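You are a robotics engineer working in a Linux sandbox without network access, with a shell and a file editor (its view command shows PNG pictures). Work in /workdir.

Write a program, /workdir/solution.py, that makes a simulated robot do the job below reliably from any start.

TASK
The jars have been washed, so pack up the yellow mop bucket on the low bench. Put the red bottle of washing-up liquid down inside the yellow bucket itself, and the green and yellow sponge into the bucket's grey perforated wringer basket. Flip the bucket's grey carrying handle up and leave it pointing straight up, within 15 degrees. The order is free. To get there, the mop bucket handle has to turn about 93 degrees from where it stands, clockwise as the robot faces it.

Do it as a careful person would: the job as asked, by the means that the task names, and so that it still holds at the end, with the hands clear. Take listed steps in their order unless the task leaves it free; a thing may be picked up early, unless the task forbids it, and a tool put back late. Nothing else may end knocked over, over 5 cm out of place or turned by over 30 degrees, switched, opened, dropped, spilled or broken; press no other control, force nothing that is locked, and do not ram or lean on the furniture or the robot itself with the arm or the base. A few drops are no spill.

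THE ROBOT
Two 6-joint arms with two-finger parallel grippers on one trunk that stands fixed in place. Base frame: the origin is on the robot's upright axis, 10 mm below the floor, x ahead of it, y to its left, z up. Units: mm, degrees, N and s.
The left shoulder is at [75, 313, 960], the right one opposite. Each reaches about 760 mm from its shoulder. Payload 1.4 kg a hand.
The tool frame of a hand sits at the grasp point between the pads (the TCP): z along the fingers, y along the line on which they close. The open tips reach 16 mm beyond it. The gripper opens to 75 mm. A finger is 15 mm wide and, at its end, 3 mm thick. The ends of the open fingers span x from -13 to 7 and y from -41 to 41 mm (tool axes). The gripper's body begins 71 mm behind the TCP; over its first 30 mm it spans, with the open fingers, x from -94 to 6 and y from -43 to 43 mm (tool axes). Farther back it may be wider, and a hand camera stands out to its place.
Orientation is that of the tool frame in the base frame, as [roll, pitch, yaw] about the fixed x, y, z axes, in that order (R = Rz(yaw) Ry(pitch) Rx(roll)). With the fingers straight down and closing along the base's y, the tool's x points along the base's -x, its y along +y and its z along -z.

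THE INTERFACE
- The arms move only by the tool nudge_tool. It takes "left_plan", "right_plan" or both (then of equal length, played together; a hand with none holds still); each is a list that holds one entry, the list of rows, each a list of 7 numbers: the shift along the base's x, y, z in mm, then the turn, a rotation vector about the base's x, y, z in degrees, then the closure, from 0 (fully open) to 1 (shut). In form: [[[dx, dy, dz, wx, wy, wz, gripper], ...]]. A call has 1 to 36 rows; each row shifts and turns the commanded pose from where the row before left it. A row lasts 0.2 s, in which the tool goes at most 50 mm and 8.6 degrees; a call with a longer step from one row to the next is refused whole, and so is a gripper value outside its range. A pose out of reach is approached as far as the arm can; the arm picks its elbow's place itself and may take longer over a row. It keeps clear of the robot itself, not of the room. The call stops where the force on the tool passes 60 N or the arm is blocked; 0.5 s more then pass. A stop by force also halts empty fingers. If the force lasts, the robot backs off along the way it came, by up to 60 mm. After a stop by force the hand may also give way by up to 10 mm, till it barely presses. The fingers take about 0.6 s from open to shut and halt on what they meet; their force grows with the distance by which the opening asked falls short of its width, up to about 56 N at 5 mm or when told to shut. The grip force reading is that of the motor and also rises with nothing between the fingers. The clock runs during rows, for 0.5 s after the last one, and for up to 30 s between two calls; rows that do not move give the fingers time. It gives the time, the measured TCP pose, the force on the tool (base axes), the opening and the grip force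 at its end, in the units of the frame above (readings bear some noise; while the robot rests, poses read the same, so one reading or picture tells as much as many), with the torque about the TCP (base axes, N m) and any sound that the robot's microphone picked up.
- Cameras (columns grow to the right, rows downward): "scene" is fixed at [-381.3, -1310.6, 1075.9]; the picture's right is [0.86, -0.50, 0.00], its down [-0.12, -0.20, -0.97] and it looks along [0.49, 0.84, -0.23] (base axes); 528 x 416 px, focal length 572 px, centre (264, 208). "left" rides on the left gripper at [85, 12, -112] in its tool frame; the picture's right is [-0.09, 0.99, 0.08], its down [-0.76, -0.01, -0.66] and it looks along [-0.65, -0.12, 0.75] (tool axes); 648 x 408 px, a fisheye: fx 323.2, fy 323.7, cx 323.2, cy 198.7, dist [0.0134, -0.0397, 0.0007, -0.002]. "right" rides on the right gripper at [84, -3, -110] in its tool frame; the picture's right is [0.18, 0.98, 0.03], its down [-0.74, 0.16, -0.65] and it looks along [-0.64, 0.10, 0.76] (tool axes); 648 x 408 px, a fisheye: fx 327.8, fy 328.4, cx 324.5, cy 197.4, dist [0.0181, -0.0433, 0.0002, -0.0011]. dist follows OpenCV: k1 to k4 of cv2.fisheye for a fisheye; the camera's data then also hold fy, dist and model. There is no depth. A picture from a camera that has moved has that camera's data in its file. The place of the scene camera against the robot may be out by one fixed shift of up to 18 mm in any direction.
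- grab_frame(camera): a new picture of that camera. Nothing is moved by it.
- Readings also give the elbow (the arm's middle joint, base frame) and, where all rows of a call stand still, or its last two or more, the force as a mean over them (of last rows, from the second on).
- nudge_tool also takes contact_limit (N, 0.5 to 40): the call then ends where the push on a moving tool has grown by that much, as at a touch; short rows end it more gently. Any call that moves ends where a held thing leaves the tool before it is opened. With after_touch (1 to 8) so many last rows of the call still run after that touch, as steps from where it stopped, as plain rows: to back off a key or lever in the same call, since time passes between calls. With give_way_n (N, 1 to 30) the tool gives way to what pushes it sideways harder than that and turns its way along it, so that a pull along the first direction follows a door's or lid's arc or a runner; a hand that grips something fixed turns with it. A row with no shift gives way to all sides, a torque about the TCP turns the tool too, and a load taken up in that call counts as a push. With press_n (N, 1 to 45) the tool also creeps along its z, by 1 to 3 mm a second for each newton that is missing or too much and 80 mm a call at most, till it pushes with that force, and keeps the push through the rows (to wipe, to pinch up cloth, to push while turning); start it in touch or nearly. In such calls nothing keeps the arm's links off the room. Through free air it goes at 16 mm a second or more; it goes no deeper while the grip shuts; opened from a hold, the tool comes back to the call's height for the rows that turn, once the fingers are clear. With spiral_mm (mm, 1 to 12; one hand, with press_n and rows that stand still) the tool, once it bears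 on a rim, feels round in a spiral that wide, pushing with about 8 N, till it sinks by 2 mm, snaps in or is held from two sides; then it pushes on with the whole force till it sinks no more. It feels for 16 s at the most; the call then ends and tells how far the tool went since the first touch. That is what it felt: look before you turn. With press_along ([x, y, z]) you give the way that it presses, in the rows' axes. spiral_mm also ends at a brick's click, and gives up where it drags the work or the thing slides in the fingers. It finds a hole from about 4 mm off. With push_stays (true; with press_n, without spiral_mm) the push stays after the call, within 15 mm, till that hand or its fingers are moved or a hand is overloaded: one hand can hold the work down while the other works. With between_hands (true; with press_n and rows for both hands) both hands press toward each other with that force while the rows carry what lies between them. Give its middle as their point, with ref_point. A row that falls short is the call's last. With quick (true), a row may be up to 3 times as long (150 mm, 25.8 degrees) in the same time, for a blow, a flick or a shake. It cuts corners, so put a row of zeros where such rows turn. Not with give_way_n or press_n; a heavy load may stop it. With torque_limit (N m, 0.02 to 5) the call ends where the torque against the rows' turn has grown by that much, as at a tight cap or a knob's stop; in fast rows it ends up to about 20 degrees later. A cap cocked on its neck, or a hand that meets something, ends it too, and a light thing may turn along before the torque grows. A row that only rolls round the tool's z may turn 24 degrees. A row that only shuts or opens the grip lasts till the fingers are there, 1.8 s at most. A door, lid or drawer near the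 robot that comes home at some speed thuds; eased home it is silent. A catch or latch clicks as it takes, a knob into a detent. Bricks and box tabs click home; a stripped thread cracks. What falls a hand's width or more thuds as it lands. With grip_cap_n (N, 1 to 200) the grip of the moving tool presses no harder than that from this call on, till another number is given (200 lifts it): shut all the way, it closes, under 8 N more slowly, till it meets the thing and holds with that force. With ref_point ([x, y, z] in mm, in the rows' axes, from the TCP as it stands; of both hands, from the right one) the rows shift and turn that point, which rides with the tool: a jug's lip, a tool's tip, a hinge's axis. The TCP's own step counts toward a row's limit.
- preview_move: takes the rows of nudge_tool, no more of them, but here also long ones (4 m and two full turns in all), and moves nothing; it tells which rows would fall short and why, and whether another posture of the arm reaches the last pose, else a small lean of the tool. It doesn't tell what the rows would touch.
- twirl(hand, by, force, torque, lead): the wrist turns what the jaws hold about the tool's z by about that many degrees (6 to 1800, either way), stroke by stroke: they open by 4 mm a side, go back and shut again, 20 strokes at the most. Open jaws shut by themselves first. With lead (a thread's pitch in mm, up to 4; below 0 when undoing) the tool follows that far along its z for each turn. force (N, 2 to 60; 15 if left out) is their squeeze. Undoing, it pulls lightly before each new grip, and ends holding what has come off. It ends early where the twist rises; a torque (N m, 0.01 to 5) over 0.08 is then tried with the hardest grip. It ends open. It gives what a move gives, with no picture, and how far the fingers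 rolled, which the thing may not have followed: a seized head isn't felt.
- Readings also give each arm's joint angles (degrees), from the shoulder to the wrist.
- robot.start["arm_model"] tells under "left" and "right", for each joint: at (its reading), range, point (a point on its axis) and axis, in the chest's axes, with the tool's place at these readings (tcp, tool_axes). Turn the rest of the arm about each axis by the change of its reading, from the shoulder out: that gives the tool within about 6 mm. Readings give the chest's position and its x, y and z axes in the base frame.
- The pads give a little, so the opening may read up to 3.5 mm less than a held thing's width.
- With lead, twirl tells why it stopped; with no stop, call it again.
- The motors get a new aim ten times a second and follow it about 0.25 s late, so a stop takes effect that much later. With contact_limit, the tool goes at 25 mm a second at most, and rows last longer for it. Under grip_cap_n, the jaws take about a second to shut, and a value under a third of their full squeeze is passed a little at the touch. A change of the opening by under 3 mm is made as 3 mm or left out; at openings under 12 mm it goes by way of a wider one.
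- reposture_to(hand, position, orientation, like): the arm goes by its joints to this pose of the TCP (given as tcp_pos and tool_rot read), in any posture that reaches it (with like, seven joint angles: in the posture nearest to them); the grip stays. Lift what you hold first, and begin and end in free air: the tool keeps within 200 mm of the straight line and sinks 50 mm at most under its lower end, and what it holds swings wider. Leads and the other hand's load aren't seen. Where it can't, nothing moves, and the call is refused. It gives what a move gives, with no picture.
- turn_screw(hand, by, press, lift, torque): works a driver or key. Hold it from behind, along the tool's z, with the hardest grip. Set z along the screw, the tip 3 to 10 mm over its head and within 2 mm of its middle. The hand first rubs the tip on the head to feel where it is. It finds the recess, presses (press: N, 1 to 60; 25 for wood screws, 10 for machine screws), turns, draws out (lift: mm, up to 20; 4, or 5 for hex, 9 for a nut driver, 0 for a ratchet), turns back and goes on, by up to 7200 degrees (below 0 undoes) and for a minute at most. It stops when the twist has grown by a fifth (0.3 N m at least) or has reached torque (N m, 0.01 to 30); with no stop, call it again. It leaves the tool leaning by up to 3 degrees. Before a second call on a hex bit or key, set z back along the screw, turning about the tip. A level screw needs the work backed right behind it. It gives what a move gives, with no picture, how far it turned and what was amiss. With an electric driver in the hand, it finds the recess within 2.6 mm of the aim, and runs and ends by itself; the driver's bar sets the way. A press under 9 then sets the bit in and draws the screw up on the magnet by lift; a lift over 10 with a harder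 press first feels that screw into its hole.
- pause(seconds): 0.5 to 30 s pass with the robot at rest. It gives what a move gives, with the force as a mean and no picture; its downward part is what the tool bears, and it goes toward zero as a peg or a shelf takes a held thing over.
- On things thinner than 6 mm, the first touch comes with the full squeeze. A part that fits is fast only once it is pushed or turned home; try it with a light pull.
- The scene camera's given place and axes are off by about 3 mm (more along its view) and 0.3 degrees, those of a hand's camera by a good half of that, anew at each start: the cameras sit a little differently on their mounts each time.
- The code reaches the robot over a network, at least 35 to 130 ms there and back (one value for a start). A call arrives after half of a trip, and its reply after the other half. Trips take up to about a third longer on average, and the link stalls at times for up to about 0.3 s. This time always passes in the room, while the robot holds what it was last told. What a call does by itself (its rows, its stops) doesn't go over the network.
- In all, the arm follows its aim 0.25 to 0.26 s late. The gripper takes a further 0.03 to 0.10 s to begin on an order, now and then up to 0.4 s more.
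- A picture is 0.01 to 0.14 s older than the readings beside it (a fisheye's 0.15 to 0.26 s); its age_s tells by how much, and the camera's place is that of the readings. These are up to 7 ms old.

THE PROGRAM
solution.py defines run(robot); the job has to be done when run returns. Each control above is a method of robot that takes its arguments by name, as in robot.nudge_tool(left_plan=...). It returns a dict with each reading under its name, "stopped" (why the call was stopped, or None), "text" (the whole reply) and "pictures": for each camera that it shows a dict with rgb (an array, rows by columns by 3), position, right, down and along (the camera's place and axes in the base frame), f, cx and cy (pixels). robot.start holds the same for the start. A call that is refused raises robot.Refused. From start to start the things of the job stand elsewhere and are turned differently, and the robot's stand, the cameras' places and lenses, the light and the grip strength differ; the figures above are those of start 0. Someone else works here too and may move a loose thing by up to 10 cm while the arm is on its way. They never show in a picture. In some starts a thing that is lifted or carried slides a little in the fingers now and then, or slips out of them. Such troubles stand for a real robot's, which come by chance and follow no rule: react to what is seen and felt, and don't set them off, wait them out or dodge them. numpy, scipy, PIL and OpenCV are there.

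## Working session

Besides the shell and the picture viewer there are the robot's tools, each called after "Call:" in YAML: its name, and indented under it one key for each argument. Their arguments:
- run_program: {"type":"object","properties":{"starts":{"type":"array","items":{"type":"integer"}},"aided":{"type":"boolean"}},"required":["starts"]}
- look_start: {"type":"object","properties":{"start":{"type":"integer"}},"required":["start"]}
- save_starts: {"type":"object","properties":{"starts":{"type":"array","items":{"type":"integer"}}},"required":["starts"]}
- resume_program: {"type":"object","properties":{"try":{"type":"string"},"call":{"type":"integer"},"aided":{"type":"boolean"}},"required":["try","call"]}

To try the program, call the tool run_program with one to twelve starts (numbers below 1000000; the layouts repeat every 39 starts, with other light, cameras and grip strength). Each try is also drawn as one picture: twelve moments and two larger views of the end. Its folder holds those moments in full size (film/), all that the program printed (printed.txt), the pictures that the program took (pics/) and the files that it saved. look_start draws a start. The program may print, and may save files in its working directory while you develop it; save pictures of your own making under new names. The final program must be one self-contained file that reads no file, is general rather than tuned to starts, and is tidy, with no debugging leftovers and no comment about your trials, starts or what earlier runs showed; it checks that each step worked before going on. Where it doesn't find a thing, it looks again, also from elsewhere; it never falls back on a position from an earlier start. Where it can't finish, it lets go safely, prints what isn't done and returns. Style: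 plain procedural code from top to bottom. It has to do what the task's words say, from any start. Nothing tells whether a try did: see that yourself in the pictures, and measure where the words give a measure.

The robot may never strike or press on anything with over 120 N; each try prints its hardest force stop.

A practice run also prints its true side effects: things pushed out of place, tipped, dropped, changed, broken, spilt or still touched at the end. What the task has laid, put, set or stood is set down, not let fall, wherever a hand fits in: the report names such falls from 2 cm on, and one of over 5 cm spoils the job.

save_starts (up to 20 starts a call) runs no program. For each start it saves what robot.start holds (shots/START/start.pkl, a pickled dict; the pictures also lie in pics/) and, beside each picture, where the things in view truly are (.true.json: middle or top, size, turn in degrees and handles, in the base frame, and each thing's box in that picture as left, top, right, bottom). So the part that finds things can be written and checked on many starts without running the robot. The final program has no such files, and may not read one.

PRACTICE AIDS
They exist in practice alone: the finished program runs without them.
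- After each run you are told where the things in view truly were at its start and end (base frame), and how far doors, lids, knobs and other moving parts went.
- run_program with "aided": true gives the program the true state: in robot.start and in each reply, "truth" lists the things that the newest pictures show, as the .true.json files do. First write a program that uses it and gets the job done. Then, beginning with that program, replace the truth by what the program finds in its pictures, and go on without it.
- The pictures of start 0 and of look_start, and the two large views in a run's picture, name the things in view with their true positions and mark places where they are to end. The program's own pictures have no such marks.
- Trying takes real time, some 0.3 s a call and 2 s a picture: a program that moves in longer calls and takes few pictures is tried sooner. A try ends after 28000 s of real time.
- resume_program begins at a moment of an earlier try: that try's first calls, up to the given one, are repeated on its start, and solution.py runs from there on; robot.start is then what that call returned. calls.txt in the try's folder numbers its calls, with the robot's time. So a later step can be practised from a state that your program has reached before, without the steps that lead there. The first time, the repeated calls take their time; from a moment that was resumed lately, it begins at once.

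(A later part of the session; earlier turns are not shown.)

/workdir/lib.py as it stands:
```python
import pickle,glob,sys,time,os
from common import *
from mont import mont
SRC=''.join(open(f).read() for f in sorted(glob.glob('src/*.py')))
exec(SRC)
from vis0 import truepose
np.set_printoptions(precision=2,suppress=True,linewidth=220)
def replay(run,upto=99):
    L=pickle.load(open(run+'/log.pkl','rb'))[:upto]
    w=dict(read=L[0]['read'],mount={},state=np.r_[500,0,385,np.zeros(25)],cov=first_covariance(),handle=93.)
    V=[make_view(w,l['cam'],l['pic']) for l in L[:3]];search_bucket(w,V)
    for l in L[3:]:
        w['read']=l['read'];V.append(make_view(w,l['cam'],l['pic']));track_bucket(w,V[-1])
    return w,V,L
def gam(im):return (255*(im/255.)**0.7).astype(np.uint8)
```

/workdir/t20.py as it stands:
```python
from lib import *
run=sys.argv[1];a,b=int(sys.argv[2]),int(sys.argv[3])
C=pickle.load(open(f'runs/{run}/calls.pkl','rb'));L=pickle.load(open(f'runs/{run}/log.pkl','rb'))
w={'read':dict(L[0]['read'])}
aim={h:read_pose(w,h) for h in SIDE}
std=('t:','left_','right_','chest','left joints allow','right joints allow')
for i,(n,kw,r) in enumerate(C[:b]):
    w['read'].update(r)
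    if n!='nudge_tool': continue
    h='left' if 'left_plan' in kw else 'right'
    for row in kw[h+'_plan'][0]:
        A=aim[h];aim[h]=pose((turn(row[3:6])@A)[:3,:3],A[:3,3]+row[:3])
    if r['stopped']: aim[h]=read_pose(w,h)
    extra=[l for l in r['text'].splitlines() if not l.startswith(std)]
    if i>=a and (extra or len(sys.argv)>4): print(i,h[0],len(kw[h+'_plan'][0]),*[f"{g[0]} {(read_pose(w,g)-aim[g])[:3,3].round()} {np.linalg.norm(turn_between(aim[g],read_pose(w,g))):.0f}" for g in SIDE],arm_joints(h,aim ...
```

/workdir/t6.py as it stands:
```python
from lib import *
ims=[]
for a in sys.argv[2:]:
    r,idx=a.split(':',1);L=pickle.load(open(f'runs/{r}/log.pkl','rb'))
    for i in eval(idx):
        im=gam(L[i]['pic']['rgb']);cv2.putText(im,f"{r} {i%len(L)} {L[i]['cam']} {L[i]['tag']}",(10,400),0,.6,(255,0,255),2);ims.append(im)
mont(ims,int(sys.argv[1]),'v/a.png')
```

Call:
run_program:
  starts: [0,10,22,11,34,18]
  aided: true

```text
start 0: the program ran to its end; ended at 613 s after 244 calls; force stops 0; side effects: none; picture: runs/018_start0/film.png
truly, at the start (base frame, mm): washing-up liquid middle [571.0, 323.0, 505.0], turned 63.0 degrees; sponge middle [573.0, -179.0, 409.0]; mop bucket top [573.0, 71.0, 550.0], turned 164.0 degrees; mop bucket handle middle [661.0, 142.0, 634.0], turned to 93.0 degrees (shut 93.0, open -93.0)
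truly, at the end (base frame, mm): washing-up liquid middle [727.0, 18.0, 509.0], turned 105.0 degrees; sponge middle [585.0, -147.0, 409.0]; mop bucket top [556.0, 39.0, 550.0], turned 163.0 degrees; mop bucket handle middle [617.0, 18.0, 731.0], turned to -1.3 degrees (shut 93.0, open -93.0); jar lid middle [512.0, -636.0, 810.0], turned -102.0 degrees
truly, parts that move: mop bucket handle turns from 93 (shut) to -93 (open) degrees: 93 at the start, -1.3 to 93 on the way, -1.3 at the end
Trying again: the bottle does not go in
! 152 the left forearm leant on something, up to 10 N
! 153 the left forearm leant on something, up to 8 N
{'bottle': True, 'bucket back': True, 'sponge': False, 'handle': True}

start 10: the program ran to its end; ended at 370 s after 144 calls; force stops 0; side effects: none; picture: runs/018_start10/film.png
truly, at the start (base frame, mm): washing-up liquid middle [534.0, 383.0, 496.0], turned 71.0 degrees; mop bucket top [640.0, 171.0, 388.0], turned -169.0 degrees; sponge middle [612.0, -180.0, 400.0]; mop bucket top [487.0, 141.0, 541.0], turned -169.0 degrees; mop bucket handle middle [533.0, 245.0, 625.0], turned to 93.0 degrees (shut 93.0, open -93.0)
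truly, at the end (base frame, mm): washing-up liquid middle [662.0, 188.0, 500.0], turned 119.0 degrees; mop bucket top [640.0, 171.0, 388.0], turned -169.0 degrees; sponge middle [616.0, -177.0, 400.0]; mop bucket top [487.0, 141.0, 541.0], turned -169.0 degrees; mop bucket handle middle [551.0, 155.0, 723.0], turned to 1.0 degrees (shut 93.0, open -93.0); jar lid middle [557.0, -482.0, 801.0], turned -105.0 degrees
truly, parts that move: mop bucket handle turns from 93 (shut) to -93 (open) degrees: 93 at the start, 1 to 93 on the way, 1 at the end
{'bottle': True, 'bucket back': True, 'sponge': False, 'handle': True}

start 22: the program ran to its end; ended at 671 s after 262 calls; force stops 0; side effects: mop bucket was pushed out of place; picture: runs/018_start22/film.png
truly, at the start (base frame, mm): washing-up liquid middle [397.0, 354.0, 500.0], turned -86.0 degrees; sponge middle [483.0, -240.0, 404.0]; mop bucket handle middle [595.0, 24.0, 629.0], turned to 93.0 degrees (shut 93.0, open -93.0)
truly, at the end (base frame, mm): washing-up liquid middle [560.0, 12.0, 504.0], turned -79.0 degrees; sponge middle [682.0, 155.0, 595.0]; mop bucket top [681.0, 112.0, 544.0], turned 39.0 degrees; mop bucket handle middle [633.0, 68.0, 726.0], turned to 2.2 degrees (shut 93.0, open -93.0); jar lid middle [570.0, -493.0, 804.0], turned -48.0 degrees
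truly, parts that move: mop bucket handle turns from 93 (shut) to -93 (open) degrees: 93 at the start, 2.2 to 93 on the way, 2.2 at the end
Trying again: the fingers did not get round the sponge
Trying again: there is no room for a push
Trying again: there is no room for a push
Trying again: the bottle is not to be seen on the bench
Trying again: the bottle is not to be seen on the bench
Trying again: there is no room for a push
Trying again: there is no room for a push
Trying again: there is no room for a push
{'sponge': True, 'bucket back': False, 'bottle': True, 'handle': True}

start 11: the program ran to its end; ended at 1151 s after 393 calls; force stops 0; side effects: none; picture: runs/018_start11/film.png
truly, at the start (base frame, mm): washing-up liquid middle [46.0, 557.0, 487.0], turned -70.0 degrees; sponge middle [585.0, 127.0, 390.0]; mop bucket top [334.0, 334.0, 531.0], turned -123.0 degrees; mop bucket handle middle [291.0, 438.0, 615.0], turned to 93.0 degrees (shut 93.0, open -93.0)
truly, at the end (base frame, mm): washing-up liquid middle [398.0, 490.0, 491.0], turned -18.0 degrees; sponge middle [533.0, 154.0, 422.0]; mop bucket top [324.0, 338.0, 531.0], turned -126.0 degrees; mop bucket handle middle [362.0, 391.0, 713.0], turned to 0.3 degrees (shut 93.0, open -93.0)
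truly, parts that move: mop bucket handle turns from 93 (shut) to -93 (open) degrees: 93 at the start, 0.3 to 93 on the way, 0.3 at the end
Trying again: the bottle is not to be seen on the bench
Trying again: the bottle is not to be seen on the bench
Trying again: the bottle is not to be seen on the bench
Trying again: the arm has no free way
Trying again: the bottle is no longer where it was
Trying again: the sponge is not to be seen on the bench
Trying again: the arm has no free way
Trying again: the sponge is not to be seen on the bench
Trying again: the sponge is not to be seen on the bench
Trying again: the sponge is not to be seen on the bench
{'bottle': False, 'bucket back': True, 'sponge': False, 'handle': True}

start 34: the program ran to its end; ended at 429 s after 178 calls; force stops 0; side effects: sponge was dropped, not set down; sponge was let fall 14 cm into its place; picture: runs/018_start34/film.png
truly, at the start (base frame, mm): washing-up liquid middle [365.0, 397.0, 502.0], turned -98.0 degrees; mop bucket top [530.0, -11.0, 394.0], turned 74.0 degrees; sponge middle [472.0, -170.0, 406.0]; mop bucket top [571.0, 138.0, 547.0], turned 74.0 degrees; mop bucket handle middle [643.0, 50.0, 631.0], turned to 93.0 degrees (shut 93.0, open -93.0); jar lid middle [499.0, -450.0, 807.0], turned -83.0 degrees
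truly, at the end (base frame, mm): washing-up liquid middle [586.0, -20.0, 506.0], turned -130.0 degrees; mop bucket top [577.0, 4.0, 394.0], turned 91.0 degrees; sponge middle [571.0, 155.0, 563.0]; mop bucket top [573.0, 159.0, 547.0], turned 91.0 degrees; mop bucket handle middle [585.0, 94.0, 728.0], turned to 6.3 degrees (shut 93.0, open -93.0); jar lid middle [499.0, -450.0, 807.0], turned -83.0 degrees
truly, parts that move: mop bucket handle turns from 93 (shut) to -93 (open) degrees: 93 at the start, 6.3 to 93 on the way, 6.3 at the end
{'sponge': True, 'bucket back': True, 'bottle': True, 'handle': True}

start 18: the program ran to its end; ended at 253 s after 111 calls; force stops 0; side effects: sponge was let fall 2 cm into its place; picture: runs/018_start18/film.png
truly, at the start (base frame, mm): washing-up liquid middle [450.0, 424.0, 503.0], turned 2.0 degrees; sponge middle [421.0, -188.0, 407.0]; mop bucket top [475.0, 16.0, 548.0], turned -87.0 degrees; mop bucket handle middle [379.0, 76.0, 632.0], turned to 93.0 degrees (shut 93.0, open -93.0)
truly, at the end (base frame, mm): washing-up liquid middle [472.0, 183.0, 507.0], turned 49.0 degrees; sponge middle [482.0, 8.0, 564.0]; mop bucket top [478.0, 14.0, 548.0], turned -86.0 degrees; mop bucket handle middle [474.0, 79.0, 730.0], turned to 0.0 degrees (shut 93.0, open -93.0); jar lid middle [604.0, -450.0, 808.0], turned -51.0 degrees
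truly, parts that move: mop bucket handle turns from 93 (shut) to -93 (open) degrees: 93 at the start, 0 to 93 on the way, 0 at the end
{'bottle': True, 'bucket back': True, 'sponge': True, 'handle': True}
```

```bash
cd /workdir && cat > lg.sh <<'E'
# lg.sh run from to [grep -v pattern]
sed -n "$2,$3p" runs/$1/full.txt | sed 's/  */ /g; s/\[ /[/g; s/ \]/]/g; s/\.0\b//g' | cut -c1-160
E
grep -n 'sponge' runs/018_start0/full.txt | head -3 | cut -c1-50; sh lg.sh 018_start0 20 62; echo ...; sh lg.sh 018_start0 84 135
```

```text
5:[9 c17 t57] spot sponge right [ -2.7 -11.5  -1.7
76:[56 c163 t402] spot sponge right [ 7.4 -2.9 -3.
77:[56 c163 t402] plan sponge right [18.8  0. ] q 
SEARCH 18 True [-106.5 13.8 0. -6.] B [10.5 -4.2 -4.1] [530, 67] 93
drawn 125 106 157 B [10.5 -4.2 -4.1] [530, 67] 93
[19 c41 t125] spot bottle left [3.7 5.2 -0.9] dyaw 10 tilt 0/0 0.65 B [9.6 -2. -3.9] [530, 67] 93
[19 c41 t125] plan bottle left [0. 7.6] q [13. 82. 71. 6. 132. 55.] held [66. 0. 62.]
[21 c44 t132] refit bottle [3.4 2.2 0.1] dyaw -9 tilt 0/0 0.95 was [3.7 5.2 -0.9] dyaw 10 tilt 0/0 B [9.5 -2.9 -3.9] [530, 67] 93
[21 c45 t135] mv pick_up l lag [-0.8 0.5 -0.4] w 75.1 0 B [9.5 -2.9 -3.9] [530, 67] 93
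[22 c47 t136] grip pick_up l lag [0.6 0.9 -0.1] w 30 56.3 B [9.5 -2.9 -3.9] [530, 67] 93
[22 c48 t140] mv pick_up l lag [1. 0.7 5.6] w 30 56 [4.5 4.7 1.2] dyaw 10 tilt 0/0 B [9.5 -2.9 -3.9] [530, 67] 93
[22 c49 t141] fl pick_up l lag [0.7 0.1 6.3] w 30 56.1 B [9.5 -2.9 -3.9] [530, 67] 93
[22 c49 t141] place 7.5 [-114.9 -35.5 2.7 -0. -0.1] l lag [0.7 0.1 6.3] w 30 56.1 W 9.6 [4.4 5.5 0.9] dyaw 10 tilt 0/0
[24 c57 t159] mv put_in l lag [8.1 -4.5 25.8] w 29.7 55.9 [11. -2.9 10.8] dyaw 10 tilt 3/6 B [9.3 -3.4 -3.9] [530, 67] 93
[24 c58 t163] mv rise l lag [8.4 -3.5 37.8] w 29.7 56.3 [7.8 -1.5 16.] dyaw 9 tilt 8/3 B [9.3 -3.4 -3.9] [530, 67] 93
[24 c58 t163] place 7.5 [-114.8 -35.6 2.6 -0. -0.1] l lag [8.4 -3.5 37.8] w 29.7 56.3 W 9.6 [7.8 -1.5 16.] dyaw 9 tilt 8/3
[26 c65 t173] mv put_in l lag [8.3 -3.8 20.2] w 29.7 56.2 [10.3 -2.8 11.1] dyaw 10 tilt 3/6 B [9.2 -3.8 -3.8] [530, 67] 93
[26 c66 t176] mv rise l lag [7.8 -4. 33.1] w 29.7 55.7 [7.1 -1.5 16.1] dyaw 9 tilt 7/2 B [9.2 -3.8 -3.8] [530, 67] 93
[26 c66 t176] place 7.6 [-114.7 -35.8 2.5 -0. -0.1] l lag [7.8 -4. 33.1] w 29.7 55.7 W 9.6 [7.1 -1.5 16.1] dyaw 9 tilt 7/2
[28 c73 t186] mv put_in l lag [7.7 -3.6 24.7] w 29.7 56 [8.4 -2.5 10.7] dyaw 9 tilt 3/5 B [9. -3.9 -3.9] [530, 67] 93
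[28 c74 t190] mv rise l lag [6.9 -2.1 27.4] w 29.7 56 [6.5 -0.9 15.1] dyaw 9 tilt 7/2 B [9. -3.9 -3.9] [530, 67] 93
[28 c74 t190] place 7.5 [-114.8 -35.7 2.4 -0. -0.1] l lag [6.9 -2.1 27.4] w 29.7 56 W 9.6 [6.5 -0.9 15.1] dyaw 9 tilt 7/2
[30 c81 t200] mv put_in l lag [7.7 -3.1 24.2] w 29.7 55.4 [7.5 -1.5 11.1] dyaw 9 tilt 3/4 B [8.8 -4.1 -3.9] [530, 67] 93
[30 c82 t204] mv rise l lag [8.4 -3.4 33.3] w 29.7 55.9 [4.8 -1.5 16.2] dyaw 9 tilt 7/1 B [8.8 -4.1 -3.9] [530, 67] 93
Trying again: the bottle does not go in
[30 c84 t216] mv set_down l lag [7.7 1.4 12.9] w 30 55.9 [3.7 7.9 2.4] dyaw 9 tilt 1/2 B [8.8 -4.1 -3.9] [530, 67] 93
[30 c85 t218] fl set_down l lag [-10.3 2.7 -5.7] w 30 55.7 B [8.8 -4.1 -3.9] [530, 67] 93
[30 c86 t219] fl set_down l lag [-1.6 1.2 0.1] w 30 56 B [8.8 -4.1 -3.9] [530, 67] 93
[31 c88 t220] grip set_down l lag [-2.5 1. 0.1] w 44 0.1 B [8.8 -4.1 -3.9] [530, 67] 93
[31 c89 t222] mv free_hands l lag [0.1 0.1 0.6] w 44 0 B [8.8 -4.1 -3.9] [530, 67] 93
[35 c98 t244] packed bottle False [80.2 -247.5 116.6] 0 B [9.2 -3.4 -4.6] [530, 67] 93
[36 c101 t258] spot bottle left [2.9 0.4 -1.9] dyaw 4 tilt 0/0 0.63 B [8.9 -4.6 -4.9] [530, 67] 93
[36 c101 t258] plan bottle left [0. 8.5] q [13. 81. 71. 12. 134. 64.] held [66. 0. 62.]
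[37 c103 t266] refit bottle [11. -8.2 -4.9] dyaw -16 tilt 0/0 0.97 was [2.9 0.4 -1.9] dyaw 4 tilt 0/0 B [8.5 -3.8 -5.5] [530, 67] 93
[37 c104 t269] mv pick_up l lag [0.8 1.8 0.9] w 74.8 0.1 B [8.5 -3.8 -5.5] [530, 67] 93
[38 c106 t270] grip pick_up l lag [0.4 1.7 0.4] w 30 55.7 B [8.5 -3.8 -5.5] [530, 67] 93
[38 c107 t273] mv pick_up l lag [-1.1 1.3 4.1] w 30 55.8 [8.1 3.2 -2.3] dyaw 5 tilt 1/1 B [8.5 -3.8 -5.5] [530, 67] 93
[38 c108 t274] fl pick_up l lag [-2. 0.3 4.4] w 30 56.4 B [8.5 -3.8 -5.5] [530, 67] 93
[38 c108 t274] place 8 [-115.2 -34.8 2.1 -0.1 -0.2] l lag [-2. 0.3 4.4] w 30 56.4 W 9 [8.8 3. -2.1] dyaw 5 tilt 1/2
[40 c115 t291] mv put_in l lag [4.8 -0.6 13.3] w 30 56 [4. -4.6 7.3] dyaw 5 tilt 1/1 B [8.9 -4. -5.5] [530, 67] 93
[42 c119 t296] mv put_in l lag [6.8 -4.2 15.5] w 30 55.6 [5.4 -5.5 9.4] dyaw 5 tilt 1/2 B [9.2 -4. -5.5] [530, 67] 93
[44 c124 t300] mv put_in l lag [4.7 -4.6 11.3] w 30 56.6 [4.5 0.8 2.2] dyaw 6 tilt 1/4 B [8.8 -3.4 -6.1] [530, 67] 93
[44 c128 t305] mv set_down l lag [5.7 -4.3 15.3] w 30 56.4 [5.2 1.1 4.2] dyaw 6 tilt 1/5 B [8.8 -3.4 -6.1] [530, 67] 93
[44 c129 t308] fl set_down l lag [-5.9 2.9 -3.3] w 30 56.3 B [8.8 -3.4 -6.1] [530, 67] 93
[44 c130 t309] fl set_down l lag [-2.3 1.4 -1.1] w 30 55.7 B [8.8 -3.4 -6.1] [530, 67] 93
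[45 c132 t310] grip set_down l lag [-2.3 1.3 -0.5] w 44 0.1 B [8.8 -3.4 -6.1] [530, 67] 93
...
[58 c172 t425] mv push r lag [-4.8 -1.2 -1.4] w 75.1 0 B [8.7 -2.6 -6.8] [618, 20] 93
[59 c174 t427] spot sponge right [7.1 -2.5 -3.8] dyaw 0 tilt 0/15 0.74 B [8.8 -2.5 -6.8] [618, 20] 93
[59 c174 t427] plan sponge right [19.7 0.] q [6. 126. 10. 9. 55. -66.] held [-17. 6. 23.]
[59 c174 t427] push [555. -196.3 414.2] [-73.4 -15.4 0.] 1 [-5.1 21.5 13.3 0. 0.2]
[61 c178 t438] mv push r lag [-1.8 -0.2 -0.8] w 75.1 0.1 B [8.7 -2.5 -6.7] [618, 20] 93
[61 c179 t440] mv push r lag [2.3 1.5 4.7] w 75.1 0.1 B [8.7 -2.5 -6.7] [618, 20] 93
[61 c180 t445] mv push r lag [-2.4 -0.5 -0.5] w 75.1 0.1 B [8.7 -2.5 -6.7] [618, 20] 93
[61 c181 t446] mv push r lag [-2.4 -0.5 -0.5] w 75.1 0.1 B [8.7 -2.5 -6.7] [618, 20] 93
[61 c182 t449] mv push r lag [-1.4 0.2 0.1] w 75.1 0 B [8.7 -2.5 -6.7] [618, 20] 93
[61 c183 t451] mv push r lag [-3.1 0.6 -0.2] w 75.1 0 B [8.7 -2.5 -6.7] [618, 20] 93
[62 c185 t454] spot sponge right [4.7 -3.5 -3.7] dyaw -2 tilt 0/15 0.73 B [8.4 -2.7 -6.7] [618, 20] 93
[62 c185 t454] plan sponge right [35. 0.] q [8. 124. 0. 17. 58. -75.] held [-17. 6. 19.]
[62 c185 t454] push [559.3 -190.8 414.3] [-73.3 -16. 0.] 1 [-5.7 22.8 14.4 0. 0.3]
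[64 c189 t464] mv push r lag [-0.9 -0. -0.2] w 75.1 0 B [8.5 -2.7 -6.7] [618, 20] 93
[64 c190 t466] mv push r lag [2.9 1.4 5.5] w 75.1 0 B [8.5 -2.7 -6.7] [618, 20] 93
[64 c191 t471] mv push r lag [-2.8 0.6 -0.9] w 75.1 0.1 B [8.5 -2.7 -6.7] [618, 20] 93
[64 c192 t472] mv push r lag [-3. 0.5 -0.4] w 75.1 0.2 B [8.5 -2.7 -6.7] [618, 20] 93
[64 c193 t475] mv push r lag [-0.5 1.2 0.9] w 75.1 0 B [8.5 -2.7 -6.7] [618, 20] 93
[64 c194 t478] mv push r lag [-6.2 -0.2 -1.3] w 75.1 0 B [8.5 -2.7 -6.7] [618, 20] 93
[65 c196 t480] spot sponge right [5. -5.2 -3.7] dyaw -0 tilt 0/15 0.73 B [8.6 -2.6 -6.7] [618, 20] 93
[65 c196 t480] plan sponge right [45.4 0.] q [10. 123. -7. 19. 60. -77.] held [-8. 4. 14.]
[65 c196 t480] push [566.7 -191.4 414.3] [-73.3 -15.7 0.] 1 [-6.4 24.7 15.7 0. 1.]
[67 c200 t491] mv push r lag [-2. -0.4 -0.3] w 75.1 0 B [8.6 -2.6 -6.7] [618, 20] 93
[67 c201 t493] mv push r lag [2.6 1.7 5.3] w 75.1 0.2 B [8.6 -2.6 -6.7] [618, 20] 93
[67 c202 t498] mv push r lag [-3.4 -0.7 -1.] w 75.1 0.1 B [8.6 -2.6 -6.7] [618, 20] 93
[67 c203 t499] mv push r lag [-3.4 -0.7 -1.] w 75.1 0.1 B [8.6 -2.6 -6.7] [618, 20] 93
[67 c204 t502] mv push r lag [-0.6 0. 0.2] w 75.1 0 B [8.6 -2.6 -6.7] [618, 20] 93
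[67 c205 t504] mv push r lag [-2.4 -0.5 -1.2] w 75.1 0 B [8.6 -2.6 -6.7] [618, 20] 93
[68 c207 t507] spot sponge right [4.9 -5.3 -3.7] dyaw -0 tilt 0/15 0.74 B [8.5 -2.6 -6.7] [618, 20] 93
[68 c207 t507] plan sponge right [51. 0.] q [10. 123. -11. 21. 61. -78.] held [-11. 5. 15.]
[68 c207 t507] push [571.9 -189.6 414.3] [-73.3 -15.8 0.] 1 [-7. 26.1 17.3 0. 0.9]
[70 c211 t518] mv push r lag [-1.9 1. -0.1] w 75.1 0.1 B [8.5 -2.6 -6.7] [618, 20] 93
[70 c212 t520] mv push r lag [2.5 1.6 5.1] w 75.1 0.1 B [8.5 -2.6 -6.7] [618, 20] 93
[70 c213 t525] mv push r lag [-2.4 0.3 -0.7] w 75.1 0 B [8.5 -2.6 -6.7] [618, 20] 93
[70 c214 t526] mv push r lag [-2.4 0.3 -0.7] w 75.1 0.1 B [8.5 -2.6 -6.7] [618, 20] 93
[70 c215 t529] mv push r lag [-0.8 0.4 -0.8] w 75.1 0 B [8.5 -2.6 -6.7] [618, 20] 93
[70 c216 t531] mv push r lag [-3.3 1. -2.7] w 75.1 0 B [8.5 -2.6 -6.7] [618, 20] 93
[71 c218 t534] spot sponge right [7.3 -3.4 -22.6] dyaw 1 tilt 0/35 0.71 B [8.5 -2.6 -6.6] [618, 20] 93
[71 c218 t534] plan sponge right [30.4 0.1] q [11. 124. 4. 22. 62. -82.] held [-7. 4. 12.]
[71 c218 t534] push [546.7 -193.8 414.4] [-73.3 -16. 0.] 0 [-4.6 19.7 11.9 0. 0.6]
[73 c222 t545] mv push r lag [-3.1 -0.5 -1.9] w 75.1 0.2 B [8.5 -2.5 -6.6] [618, 20] 93
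[73 c223 t546] mv push r lag [-3. 0.4 -1.3] w 75.1 0.1 B [8.5 -2.5 -6.6] [618, 20] 93
[73 c224 t551] mv push r lag [-1.7 -0.1 -1.8] w 75.1 0 B [8.5 -2.5 -6.6] [618, 20] 93
[73 c225 t552] mv push r lag [-1.7 -0.1 -1.8] w 75.1 0.1 B [8.5 -2.5 -6.6] [618, 20] 93
[73 c226 t555] mv push r lag [-0.8 0.1 -0.9] w 75.1 0 B [8.5 -2.5 -6.6] [618, 20] 93
[73 c227 t558] mv push r lag [-6.8 -1.1 -1.6] w 75.1 0 B [8.5 -2.5 -6.6] [618, 20] 93
[73 c227 t558] plan_handle left 0.3 [4. -37. 52. 4. 7. -3. 4.]
[73 c227 t558] plan_handle right 17.2 [62. -32. 42. 7. -1. -0. -0.]
[76 c235 t583] mv raise_handle l lag [-0.7 0.8 0.1] w 0 41.2 B [7.9 -2.9 -6.8] [618, 20] 93
[76 c237 t597] fl raise_handle l lag [2.4 1.7 5.] w 0 41.2 B [7.9 -2.9 -6.8] [618, 20] -1.3
[76 c238 t600] fl raise_handle l lag [-2. -0.4 -0.3] w 0 40.6 B [7.9 -2.9 -6.8] [618, 20] -1.3
handle [0. 15.] B [8.7 -2.9 -6.4] [618, 20] -1.3
```

```bash
cd /workdir && export OMP_NUM_THREADS=1 && python t6.py 3 '018_start0:[56,57,59,62,68,71]' && python t20.py 018_start0 49 67 1 | cut -c1-170
```

```text
49 l 36 l [-19.   7. -60.] 10 r [ 0.  0. -0.] 0 [-24.9  65.2  21.2  35.7  87.   -3.2] [-0.1  2.9  1.6  5.3  0.3  0.5] [3.5, -2.3, -5.1] 30.0 56.0 
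50 l 2 l [-21.  10. -72.] 11 r [ 0.  0. -0.] 0 [-24.8  65.2  21.   36.8  87.2  -4.1] [0.  2.6 4.4 4.2 0.3 0.6] [-5.0, 2.0, -9.2] 30.0 56.5 
53 l 5 l [-21.   9. -52.] 9 r [-0.  0. -0.] 0 [-25.   67.7  19.7  39.   86.7  -4.4] [0.1 2.9 0.5 5.9 0.6 0.3] [-7.3, 4.5, -5.4] 30.0 55.7 
54 l 4 l [-23.   9. -64.] 10 r [ 0.  0. -0.] 0 [-25.   67.4  23.5  37.3  86.4  -4.1] [0.  2.7 3.7 3.5 0.8 0.1] [11.3, -4.0, -5.2] 30.0 56.2 
55 l 3 l [-20.   7. -54.] 9 r [ 0.  0. -0.] 0 [-25.   67.7  20.4  39.3  86.3  -3.9] [ 0.   2.4  2.2  4.4  0.7 -0.2] [-9.1, 4.1, -6.7] 29.7 56.1 
56 l 11 l [-29.  11. -47.] 10 r [ 0.  0. -0.] 0 [-23.9  66.4  42.3  16.1  88.1  -2.9] [-0.1  1.2  2.2  6.1  0.1 -0.3] [0.1, -1.2, -3.5] 29.7 55.9 
57 l 15 l [-22.   9. -66.] 11 r [ 0.  0. -0.] 0 [-23.9  60.7  31.2  26.7  88.4  -3.3] [-0.   3.3  0.9  7.2  0.2  0.1] [12.8, -6.7, -4.0] 29.7 56.3 
58 l 3 l [-21.  13. -55.] 10 r [-0.  0. -0.] 0 [-25.3  66.9  21.   36.8  86.6  -4.2] [0.4 0.7 5.2 3.9 0.8 0.6] [-9.6, 4.7, -7.4] 29.7 56.1 
61 l 4 l [-22.  13. -61.] 10 r [ 0.  0. -0.] 0 [-25.6  69.4  18.8  39.3  86.3  -4.4] [0.3 0.4 7.5 1.9 0.5 0.3] [4.8, -1.2, -5.7] 29.7 56.4 
62 l 2 l [-20.  13. -50.] 9 r [ 0.  0. -0.] 0 [-25.5  69.4  18.5  39.3  86.5  -4.1] [0.3 1.5 3.1 4.4 0.2 0. ] [-10.6, 4.5, -6.2] 29.7 55.6 
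63 l 3 l [-20.  11. -52.] 9 r [ 0.  0. -0.] 0 [-25.5  68.8  20.9  38.8  86.8  -3.9] [ 0.2  3.4  0.1  5.5  0.2 -0.1] [3.7, -0.7, -5.1] 29.7 56.1 
64 l 12 l [-29.  11. -52.] 10 r [-0.  0. -0.] 0 [-24.1  66.5  42.2  16.1  88.1  -2.9] [-0.   1.9  2.2  5.7  0.2 -0.1] [-8.1, 3.7, -5.1] 29.7 56.2 
65 l 15 l [-23.   8. -68.] 11 r [-0.  0. -0.] 0 [-24.   61.2  30.3  27.5  88.6  -2.9] [-0.1  3.3  1.4  6.8  0.1  0. ] [15.6, -6.6, -3.5] 29.7 55.7 
66 l 3 l [-21.  12. -54.] 10 r [ 0.  0. -0.] 0 [-25.4  66.9  21.   36.8  86.6  -4.2] [0.2 1.5 3.4 4.8 0.5 0.4] [-11.0, 6.4, -7.2] 29.7 55.7 
```

View /workdir/v/a.png

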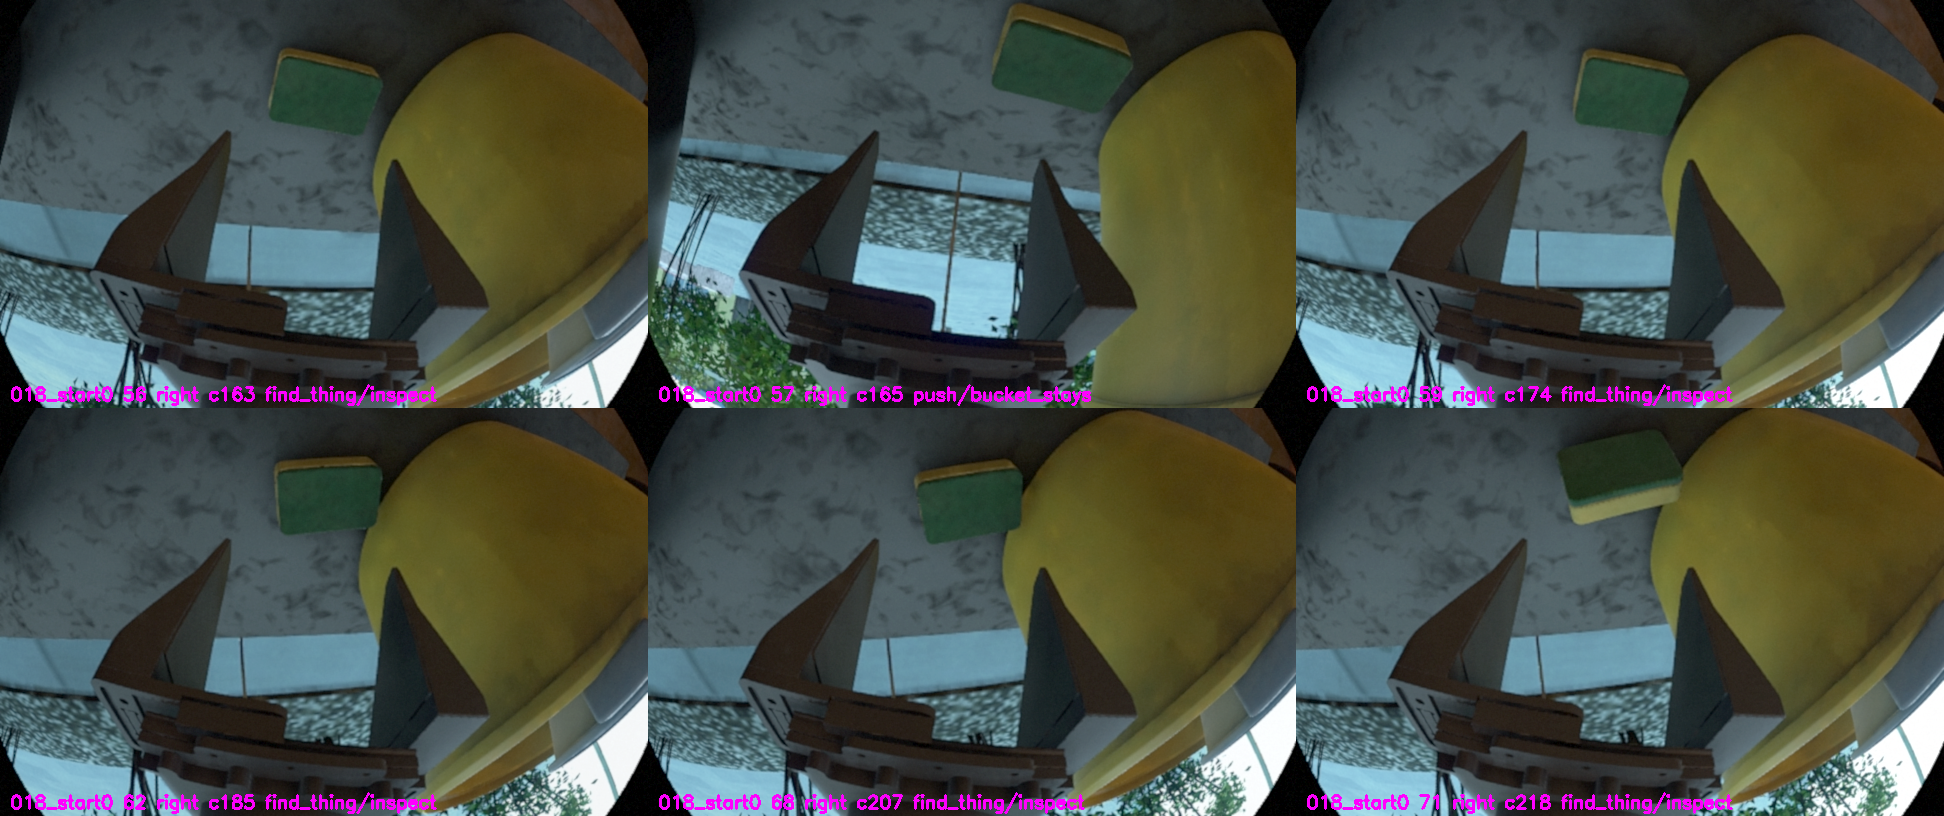

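```bash
cd /workdir && sh lg.sh 017_start0 118 130; echo; grep -n 'sponge' runs/018_start11/full.txt | head -3 | cut -c1-50;  sh lg.sh 018_start11 1 400 | grep -v 'None' | head -90
```

```text
[99 c228 t494] spot sponge right [0.5 -4.1 -3.2] dyaw 0 tilt 0/15 0.74 B [4.8 -3.4 -6.2] [625, 64] 93
[99 c228 t494] plan sponge right [18.7 0.] q [4. 125. 12. 8. 56. -66.] held [-17. 6. 23.]
[99 c228 t494] push [552.4 -213.1 414.8] [-73.9 -13. 0.] 1 [-0.1 23.4 -0.3]
[101 c233 t506] mv push r lag [-2.7 -0. -1.6] w 0 42.9 B [6.9 -3. -6.6] [625, 64] 93
[101 c234 t507] mv push r lag [22.1 2.6 20.4] w 0 43.4 B [6.9 -3. -6.6] [625, 64] 93
[101 c235 t513] mv push r lag [-1.6 -2.9 -1.9] w 0 43.3 B [6.9 -3. -6.6] [625, 64] 93
[101 c236 t515] mv push r lag [-4.8 -3.1 -3.] w 0 43.3 B [6.9 -3. -6.6] [625, 64] 93
[101 c237 t517] mv push r lag [-2.8 -3.3 -2.] w 0 43.2 B [6.9 -3. -6.6] [625, 64] 93
[102 c240 t520] spot sponge right [-1.5 -1.8 -3.7] dyaw 0 tilt 0/15 0.74 B [6.5 -2.6 -6.7] [625, 64] 93
[102 c240 t520] plan sponge right [0. 0.] q [7. 116. 45. -19. 65. -38.] held [-14. 2. 19.]
[103 c242 t529] refit sponge [-31. -17. 3.4] dyaw 24 tilt 0/15 0.89 was [-1.5 -1.8 -3.7] dyaw 0 tilt 0/15 B [6.2 -3.1 -6.9] [625, 64] 93
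[103 c243 t531] mv pick_up r lag [-0.2 -1.2 -1.] w 75.1 0 B [6.2 -3.1 -6.9] [625, 64] 93
[104 c245 t532] grip pick_up r lag [-1.1 -1.2 -1.8] w 49.7 3.7 B [6.2 -3.1 -6.9] [625, 64] 93

5:[8 c16 t62] spot sponge right [ 3.3 -7.7  3.1] d
119:[111 c254 t795] spot sponge left [ 1.5 -2.2  0
120:[111 c254 t795] plan sponge left [16.2  0. ] q
search 2 True [-131.6 389.3 -10.2 236.6] B [-0.6 1.3 0.8] [369, 388] 93
[5 c8 t31] spot bottle left [-8.2 8.2 2.2] dyaw 11 tilt 0/0 0.11 B [1.2 2.2 0.2] [369, 388] 93
[6 c11 t45] jar [840. 6. 374.1] [829, 9, 791]
[8 c16 t62] spot sponge right [3.3 -7.7 3.1] dyaw 1 tilt 0/16 0.74 B [0. 1.8 0.1] [369, 388] 93
[10 c23 t85] spot bottle left [-7. 1.8 1.3] dyaw 12 tilt 0/0 0.12 B [-1.3 2. -0.7] [369, 388] 93
[13 c28 t95] spot bottle scene [43.1 -497.9 1.1] dyaw -32 tilt 0/0 0.79 B [-1.7 1.3 -0.9] [369, 388] 93
[14 c30 t99] spot bottle left [144.9 -638.9 1.1] dyaw 77 tilt 0/0 0.82 B [-1.9 1.2 -0.9] [369, 388] 93
[15 c33 t115] spot bottle right [384.1 -669.1 -85.9] dyaw -55 tilt 90/0 0.93 B [-1.9 1.2 -0.9] [369, 388] 93
[16 c35 t118] spot bottle right [474.9 -785.2 1.1] dyaw -49 tilt 0/0 0.78 B [-1.9 1.2 -0.9] [369, 388] 93
[17 c38 t133] spot bottle left [188.5 -653.6 -85.6] dyaw 44 tilt 90/0 0.96 B [-1.8 1.4 -0.6] [369, 388] 93
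[18 c42 t150] spot bottle right [291.6 -636.9 1.4] dyaw -32 tilt 0/0 0.69 B [-1.8 1.4 -0.6] [369, 388] 93
[19 c44 t154] spot bottle right [363.2 -638.1 1.4] dyaw -22 tilt 0/0 0.91 B [-1.8 1.4 -0.6] [369, 388] 93
[20 c46 t156] spot bottle right [444.6 -675.6 -85.4] dyaw -72 tilt 90/0 0.94 B [-2.2 0.8 -0.4] [369, 388] 93
[22 c50 t168] spot bottle scene [43.5 -499.6 0.9] dyaw -32 tilt 0/0 0.79 B [-1.5 1.2 -1.1] [369, 388] 93
[23 c52 t175] spot bottle left [131.7 -684.2 -86.1] dyaw 34 tilt 90/0 0.93 B [-2.2 1. -1.1] [369, 388] 93
[24 c55 t192] spot bottle right [258.1 -672.7 0.9] dyaw -21 tilt 0/0 0.69 B [-2.2 1. -1.1] [369, 388] 93
[25 c57 t196] spot bottle right [337.7 -678.8 0.9] dyaw -48 tilt 0/0 0.94 B [-2.2 1. -1.1] [369, 388] 93
[27 c61 t209] spot bottle scene [44.4 -502. 0.9] dyaw -32 tilt 0/0 0.79 B [-1.7 1.2 -1.1] [369, 388] 93
[28 c63 t214] spot bottle left [163.3 -667.7 -86.1] dyaw -20 tilt 90/0 0.95 B [-1.8 1.4 -1.1] [369, 388] 93
[29 c66 t231] spot bottle right [232.6 -711.2 0.9] dyaw -52 tilt 0/0 0.72 B [-1.8 1.4 -1.1] [369, 388] 93
[30 c68 t236] spot bottle right [346.9 -774.1 0.9] dyaw -49 tilt 0/0 0.77 B [-1.8 1.4 -1.1] [369, 388] 93
[31 c71 t252] spot bottle left [-7.7 1.7 1.1] dyaw -6 tilt 0/0 0.49 B [-2.4 0.6 -0.9] [369, 388] 93
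Trying again: the bottle is not to be seen on the bench
[34 c77 t258] spot bottle left [-4.2 2.5 1.] dyaw 11 tilt 0/0 0.15 B [-2. 0.3 -1.] [369, 388] 93
[37 c82 t268] spot bottle scene [45.6 -500.8 1.] dyaw -33 tilt 0/0 0.8 B [-1.7 0.6 -1.] [369, 388] 93
[38 c84 t272] spot bottle left [135.7 -684.8 -85.9] dyaw 36 tilt 90/0 0.96 B [-1.9 0.6 -0.9] [369, 388] 93
[39 c87 t289] spot bottle right [262.4 -667.6 1.1] dyaw -2 tilt 0/0 0.89 B [-1.9 0.6 -0.9] [369, 388] 93
[40 c89 t294] spot bottle right [343.6 -671.9 1.1] dyaw -19 tilt 0/0 0.76 B [-1.9 0.6 -0.9] [369, 388] 93
[42 c93 t308] spot bottle scene [45.6 -502.3 1.2] dyaw -32 tilt 0/0 0.79 B [-1.6 0.8 -0.8] [369, 388] 93
[43 c95 t312] spot bottle left [137.9 -678.5 -85.7] dyaw 28 tilt 90/0 0.9 B [-1.7 0.9 -0.7] [369, 388] 93
[44 c98 t329] spot bottle right [270.3 -663.4 1.3] dyaw 13 tilt 0/0 0.84 B [-1.7 0.9 -0.7] [369, 388] 93
[45 c100 t334] spot bottle right [351.5 -666.1 1.2] dyaw -18 tilt 0/0 0.7 B [-1.5 1. -0.8] [369, 388] 93
[47 c104 t346] spot bottle scene [42.3 -499.9 0.9] dyaw -30 tilt 0/0 0.79 B [-1.6 1.1 -1.1] [369, 388] 93
[50 c109 t357] spot bottle scene [45.4 -501.8 0.8] dyaw -33 tilt 0/0 0.79 B [-1.6 1.1 -1.2] [369, 388] 93
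[51 c111 t363] spot bottle left [142.9 -642.1 0.8] dyaw 70 tilt 0/0 0.8 B [-1.7 1.1 -1.2] [369, 388] 93
[52 c114 t378] spot bottle right [325.6 -668.5 0.8] dyaw -37 tilt 0/0 0.72 B [-1.7 1.1 -1.2] [369, 388] 93
[53 c116 t381] spot bottle right [409.1 -738. 0.8] dyaw -52 tilt 0/0 0.82 B [-1.7 0.9 -1.2] [369, 388] 93
[54 c119 t398] spot bottle left [-6.7 0.8 0.9] dyaw -7 tilt 0/0 0.49 B [-1.9 0.1 -1.1] [369, 388] 93
Trying again: the bottle is not to be seen on the bench
[57 c125 t405] spot bottle left [-3.2 2.1 0.9] dyaw 8 tilt 0/0 0.1 B [-1.5 -0.4 -1.1] [369, 388] 93
[58 c127 t408] spot bottle left [-2.1 2.3 0.9] dyaw -3 tilt 0/0 -0.18 B [-1.6 -0.4 -1.1] [369, 388] 93
[58 c127 t408] plan bottle left [0. 0.] q [103. 64. 129. -12. 118. 94.] held [42. 0. 80.]
[59 c129 t415] refit bottle [-9.5 -1.3 5.7] dyaw -8 tilt 0/0 0.96 was [-2.1 2.3 0.9] dyaw -3 tilt 0/0 B [-1. 0.1 -1.2] [369, 388] 93
[59 c130 t418] mv pick_up l lag [-0.7 0.8 -2.] w 75 0.1 B [-1. 0.1 -1.2] [369, 388] 93
[60 c132 t419] grip pick_up l lag [-1.3 1.6 -2.2] w 30 60.2 B [-1. 0.1 -1.2] [369, 388] 93
[60 c133 t421] mv pick_up l lag [-0.2 -0.9 0.3] w 30 60 [-0.1 1. 2.2] dyaw -3 tilt 0/0 B [-1. 0.1 -1.2] [369, 388] 93
[60 c134 t422] fl pick_up l lag [-0.5 -0.1 1.] w 30 60.3 B [-1. 0.1 -1.2] [369, 388] 93
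[60 c134 t422] place 0 [-105.1 -21.7 36.8 -0.2 -0.] l lag [-0.5 -0.1 1.] w 30 60.3 W 10 [-1.4 1.1 1.9] dyaw -3 tilt 0/0
[62 c141 t438] mv put_in l lag [3. 3.2 2.9] w 30 60 [5.8 -1.3 -3.3] dyaw -3 tilt 1/1 B [-1.5 0.5 -1.2] [369, 388] 93
[65 c146 t443] mv put_in l lag [3.8 3.8 3.6] w 30 60 [3.7 -1.9 -4.6] dyaw -3 tilt 1/1 B [-1.5 0.8 -1.2] [369, 388] 93
[68 c152 t448] mv put_in l lag [4.7 3.2 3.5] w 30 60.3 [2.3 -2.2 -5.7] dyaw -3 tilt 1/1 B [-1.5 0.7 -1.2] [369, 388] 93
[68 c156 t453] mv set_down l lag [3. 2.7 3.4] w 30 59.6 [1.8 -2. -4.8] dyaw -3 tilt 1/1 B [-1.5 0.7 -1.2] [369, 388] 93
[68 c157 t455] fl set_down l lag [-7.9 -3. -6.1] w 30 59.6 B [-1.5 0.7 -1.2] [369, 388] 93
[68 c158 t456] fl set_down l lag [-1.5 0.1 -0.7] w 30 60 B [-1.5 0.7 -1.2] [369, 388] 93
[69 c160 t458] grip set_down l lag [-1.3 -0.2 -0.5] w 44.1 0 B [-1.5 0.7 -1.2] [369, 388] 93
[70 c162 t464] fl put_in l lag [-3.4 -1.2 -1.] w 44.1 0 B [-1.5 0.7 -1.2] [369, 388] 93
[74 c170 t484] packed bottle False [-101.8 -28.2 118.3] 0 B [-0.8 0.3 -1.3] [369, 388] 93
[77 c175 t494] spot bottle scene [-307.4 -435.1 -3.1] dyaw -88 tilt 0/0 0.8 B [-1.5 0.4 -1.1] [369, 388] 93
[78 c178 t504] spot bottle left [-207.2 -612.3 -90.1] dyaw -6 tilt 90/0 0.95 B [-1.8 0.4 -1.1] [369, 388] 93
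[79 c181 t521] spot bottle right [-95.8 -595.3 -3.1] dyaw -78 tilt 0/0 0.7 B [-1.8 0.4 -1.1] [369, 388] 93
[80 c183 t525] spot bottle right [-15.4 -597.9 -3.1] dyaw -71 tilt 0/0 0.72 B [-1.8 0.4 -1.1] [369, 388] 93
[81 c186 t538] spot bottle left [-222.7 -576.7 -90.1] dyaw 15 tilt 90/0 0.94 B [-1.6 1.1 -1.1] [369, 388] 93
[82 c189 t552] spot bottle right [-105.6 -580. -3.1] dyaw -78 tilt 0/0 0.72 B [-1.6 1.1 -1.1] [369, 388] 93
[83 c191 t556] spot bottle right [-26.6 -577.9 -3.1] dyaw -71 tilt 0/0 0.75 B [-1.6 1.1 -1.1] [369, 388] 93
[84 c193 t559] spot bottle right [47.9 -585.9 -3.1] dyaw -63 tilt 0/0 0.64 B [-1.7 1. -1.1] [369, 388] 93
[86 c197 t573] spot bottle scene [-309.5 -434.2 -3.1] dyaw -87 tilt 0/0 0.79 B [-1.6 0.8 -1.1] [369, 388] 93
[87 c199 t577] spot bottle left [-220.3 -613.8 -90.1] dyaw -23 tilt 90/0 0.92 B [-1.7 0.9 -1.1] [369, 388] 93
[88 c202 t594] spot bottle right [-95.9 -600.3 -3.1] dyaw 80 tilt 0/0 0.72 B [-1.7 0.9 -1.1] [369, 388] 93
[89 c204 t598] spot bottle right [-6.1 -554.5 -90.1] dyaw 36 tilt 90/0 0.97 B [-1.7 0.9 -1.1] [369, 388] 93
[91 c208 t615] spot bottle scene [-309.1 -433.2 -3.1] dyaw -88 tilt 0/0 0.79 B [-1.6 0.8 -1.1] [369, 388] 93
[92 c210 t623] spot bottle left [-218.4 -614.6 -90.1] dyaw -21 tilt 90/0 0.98 B [-1.8 0.7 -1.1] [369, 388] 93
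[93 c213 t640] spot bottle right [-47.3 -589.7 -90.1] dyaw -59 tilt 90/0 0.98 B [-1.8 0.7 -1.1] [369, 388] 93
[94 c215 t642] spot bottle right [68. -719.8 -3.1] dyaw 33 tilt 0/0 0.81 B [-1.8 0.7 -1.1] [369, 388] 93
[96 c219 t656] spot bottle scene [-310.2 -432.2 -3.1] dyaw -87 tilt 0/0 0.79 B [-1.5 0.7 -1.1] [369, 388] 93
[97 c221 t661] spot bottle left [-223. -617.1 -90.1] dyaw -24 tilt 90/0 0.94 B [-1.5 0.8 -1.1] [369, 388] 93
[98 c224 t679] spot bottle right [-97.4 -604.4 -3.1] dyaw 87 tilt 0/0 0.71 B [-1.5 0.8 -1.1] [369, 388] 93
[99 c226 t683] spot bottle right [-19.5 -603.9 -3.1] dyaw -60 tilt 0/0 0.8 B [-1.5 0.8 -1.1] [369, 388] 93
[101 c231 t701] spot bottle scene [-311.3 -431.7 -3.1] dyaw -85 tilt 0/0 0.79 B [-1.6 0.5 -1.1] [369, 388] 93
[102 c233 t710] spot bottle left [-217.4 -617.5 -90.1] dyaw -19 tilt 90/0 0.96 B [-1.8 0.5 -1.1] [369, 388] 93
[103 c236 t727] spot bottle right [-96. -600.4 -3.1] dyaw -77 tilt 0/0 0.75 B [-1.8 0.5 -1.1] [369, 388] 93
[104 c238 t731] spot bottle right [-12.4 -600.2 -3.1] dyaw -72 tilt 0/0 0.77 B [-1.8 0.5 -1.1] [369, 388] 93
Trying again: the bottle is not to be seen on the bench
[105 c240 t733] spot bottle right [86.6 -653.5 -90.1] dyaw -90 tilt 90/0 0.93 B [-1.8 0.5 -1.1] [369, 388] 93
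Trying again: the arm has no free way
[107 c245 t754] spot bottle right [32.5 -632.1 -3.2] dyaw -34 tilt 0/0 0.65 B [-1.7 0.4 -1.2] [369, 388] 93
[108 c247 t758] spot bottle right [76.1 -618.1 -3.1] dyaw -41 tilt 0/0 0.72 B [-1.7 0.6 -1.1] [369, 388] 93
[109 c249 t759] spot bottle right [86.1 -614.3 -3.] dyaw -38 tilt 0/0 0.74 B [-1.3 0.4 -1.] [369, 388] 93
[109 c249 t759] plan bottle right [0. 191.4] q [18. 77. 109. -55. 75. -8.] held [69. 0. 58.]
[109 c249 t759] plan bottle right [0. 162.] q [34. 80. 82. 4. 137. 75.] held [69. 0. 58.]
[109 c249 t759] plan bottle right [0. 148.1] q [24. 77. 110. -57. 96. 11.] held [69. 0. 58.]
```

```bash
cd /workdir && export OMP_NUM_THREADS=1 && python t6.py 4 '018_start11:[5,9,11,13,15,19,58,71,72,74,109,111]' && sh lg.sh 018_start11 119 140
```

```text
[111 c254 t795] spot sponge left [1.5 -2.2 0.6] dyaw 0 tilt 0/16 0.74 B [-1.3 1.1 -2.4] [369, 388] 93
[111 c254 t795] plan sponge left [16.2 0.] q [-19. 129. 23. -13. 89. 15.] held [-16. -6. 23.]
[111 c254 t795] push [550.1 129.9 399.6] [-70.9 24.6 0.] 1 [-11.1 29.9 23. 0. 0.4]
SEARCH 115 False [0. 0. 0. 0.] B [-1.3 1.1 -2.4] [369, 388] 93
[115 c260 t808] mv push l lag [-2.1 -1.2 -0.3] w 75 0.1 B [-1.3 1.1 -2.4] [369, 388] 93
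[115 c261 t810] mv push l lag [0.5 -2. 3.6] w 75 0.1 B [-1.3 1.1 -2.4] [369, 388] 93
[115 c262 t815] mv push l lag [21.7 -12.1 13.5] w 75 0 B [-1.3 1.1 -2.4] [369, 388] 93
[115 c263 t817] mv push l lag [27. -19.3 18.1] w 75 0 B [4.7 -1.9 -2.4] [363, 391] 93
[115 c264 t821] mv push l lag [0.2 -2.8 2.] w 75 0 B [5.7 -1.9 -2.4] [362, 391] 93
[115 c265 t824] mv push l lag [-5.4 0.3 -1.2] w 75 0.1 B [5.7 -1.9 -2.4] [362, 391] 93
[116 c267 t826] spot sponge left None 0.77 B [5.7 -1.9 -2.4] [362, 391] 93
[117 c269 t831] spot sponge left None 0.16 B [4.3 -0.1 -2.3] [362, 391] 93
[118 c270 t831] spot sponge scene None 0.16 B [0.5 0. -2.4] [362, 391] 93
[119 c272 t834] spot sponge left None 0.46 B [0.4 -0.3 -2.3] [362, 391] 93
[120 c273 t834] spot sponge scene None 0.46 B [-0.1 -0.2 -2.3] [362, 391] 93
[121 c275 t843] spot sponge left [41.7 328.4 -17.3] dyaw -54 tilt 90/47 0.52 B [-0.1 0.1 -2.3] [362, 391] 93
[122 c277 t849] spot sponge left [8.4 -10.2 -17.3] dyaw 4 tilt 90/47 0.75 B [0.4 -0.4 -2.3] [362, 391] 93
[123 c279 t854] spot sponge left None 0.7 B [0.4 -0.4 -2.3] [362, 391] 93
[124 c281 t858] spot sponge left None 0.65 B [0.7 0.1 -2.3] [362, 391] 93
[125 c282 t858] spot sponge scene None 0.65 B [-0.1 -0.2 -2.3] [362, 391] 93
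[126 c284 t863] spot sponge left None 0.65 B [-0.3 -0.2 -2.3] [362, 391] 93
[127 c285 t863] spot sponge scene None 0.65 B [-0.2 -0.2 -2.3] [362, 391] 93
```

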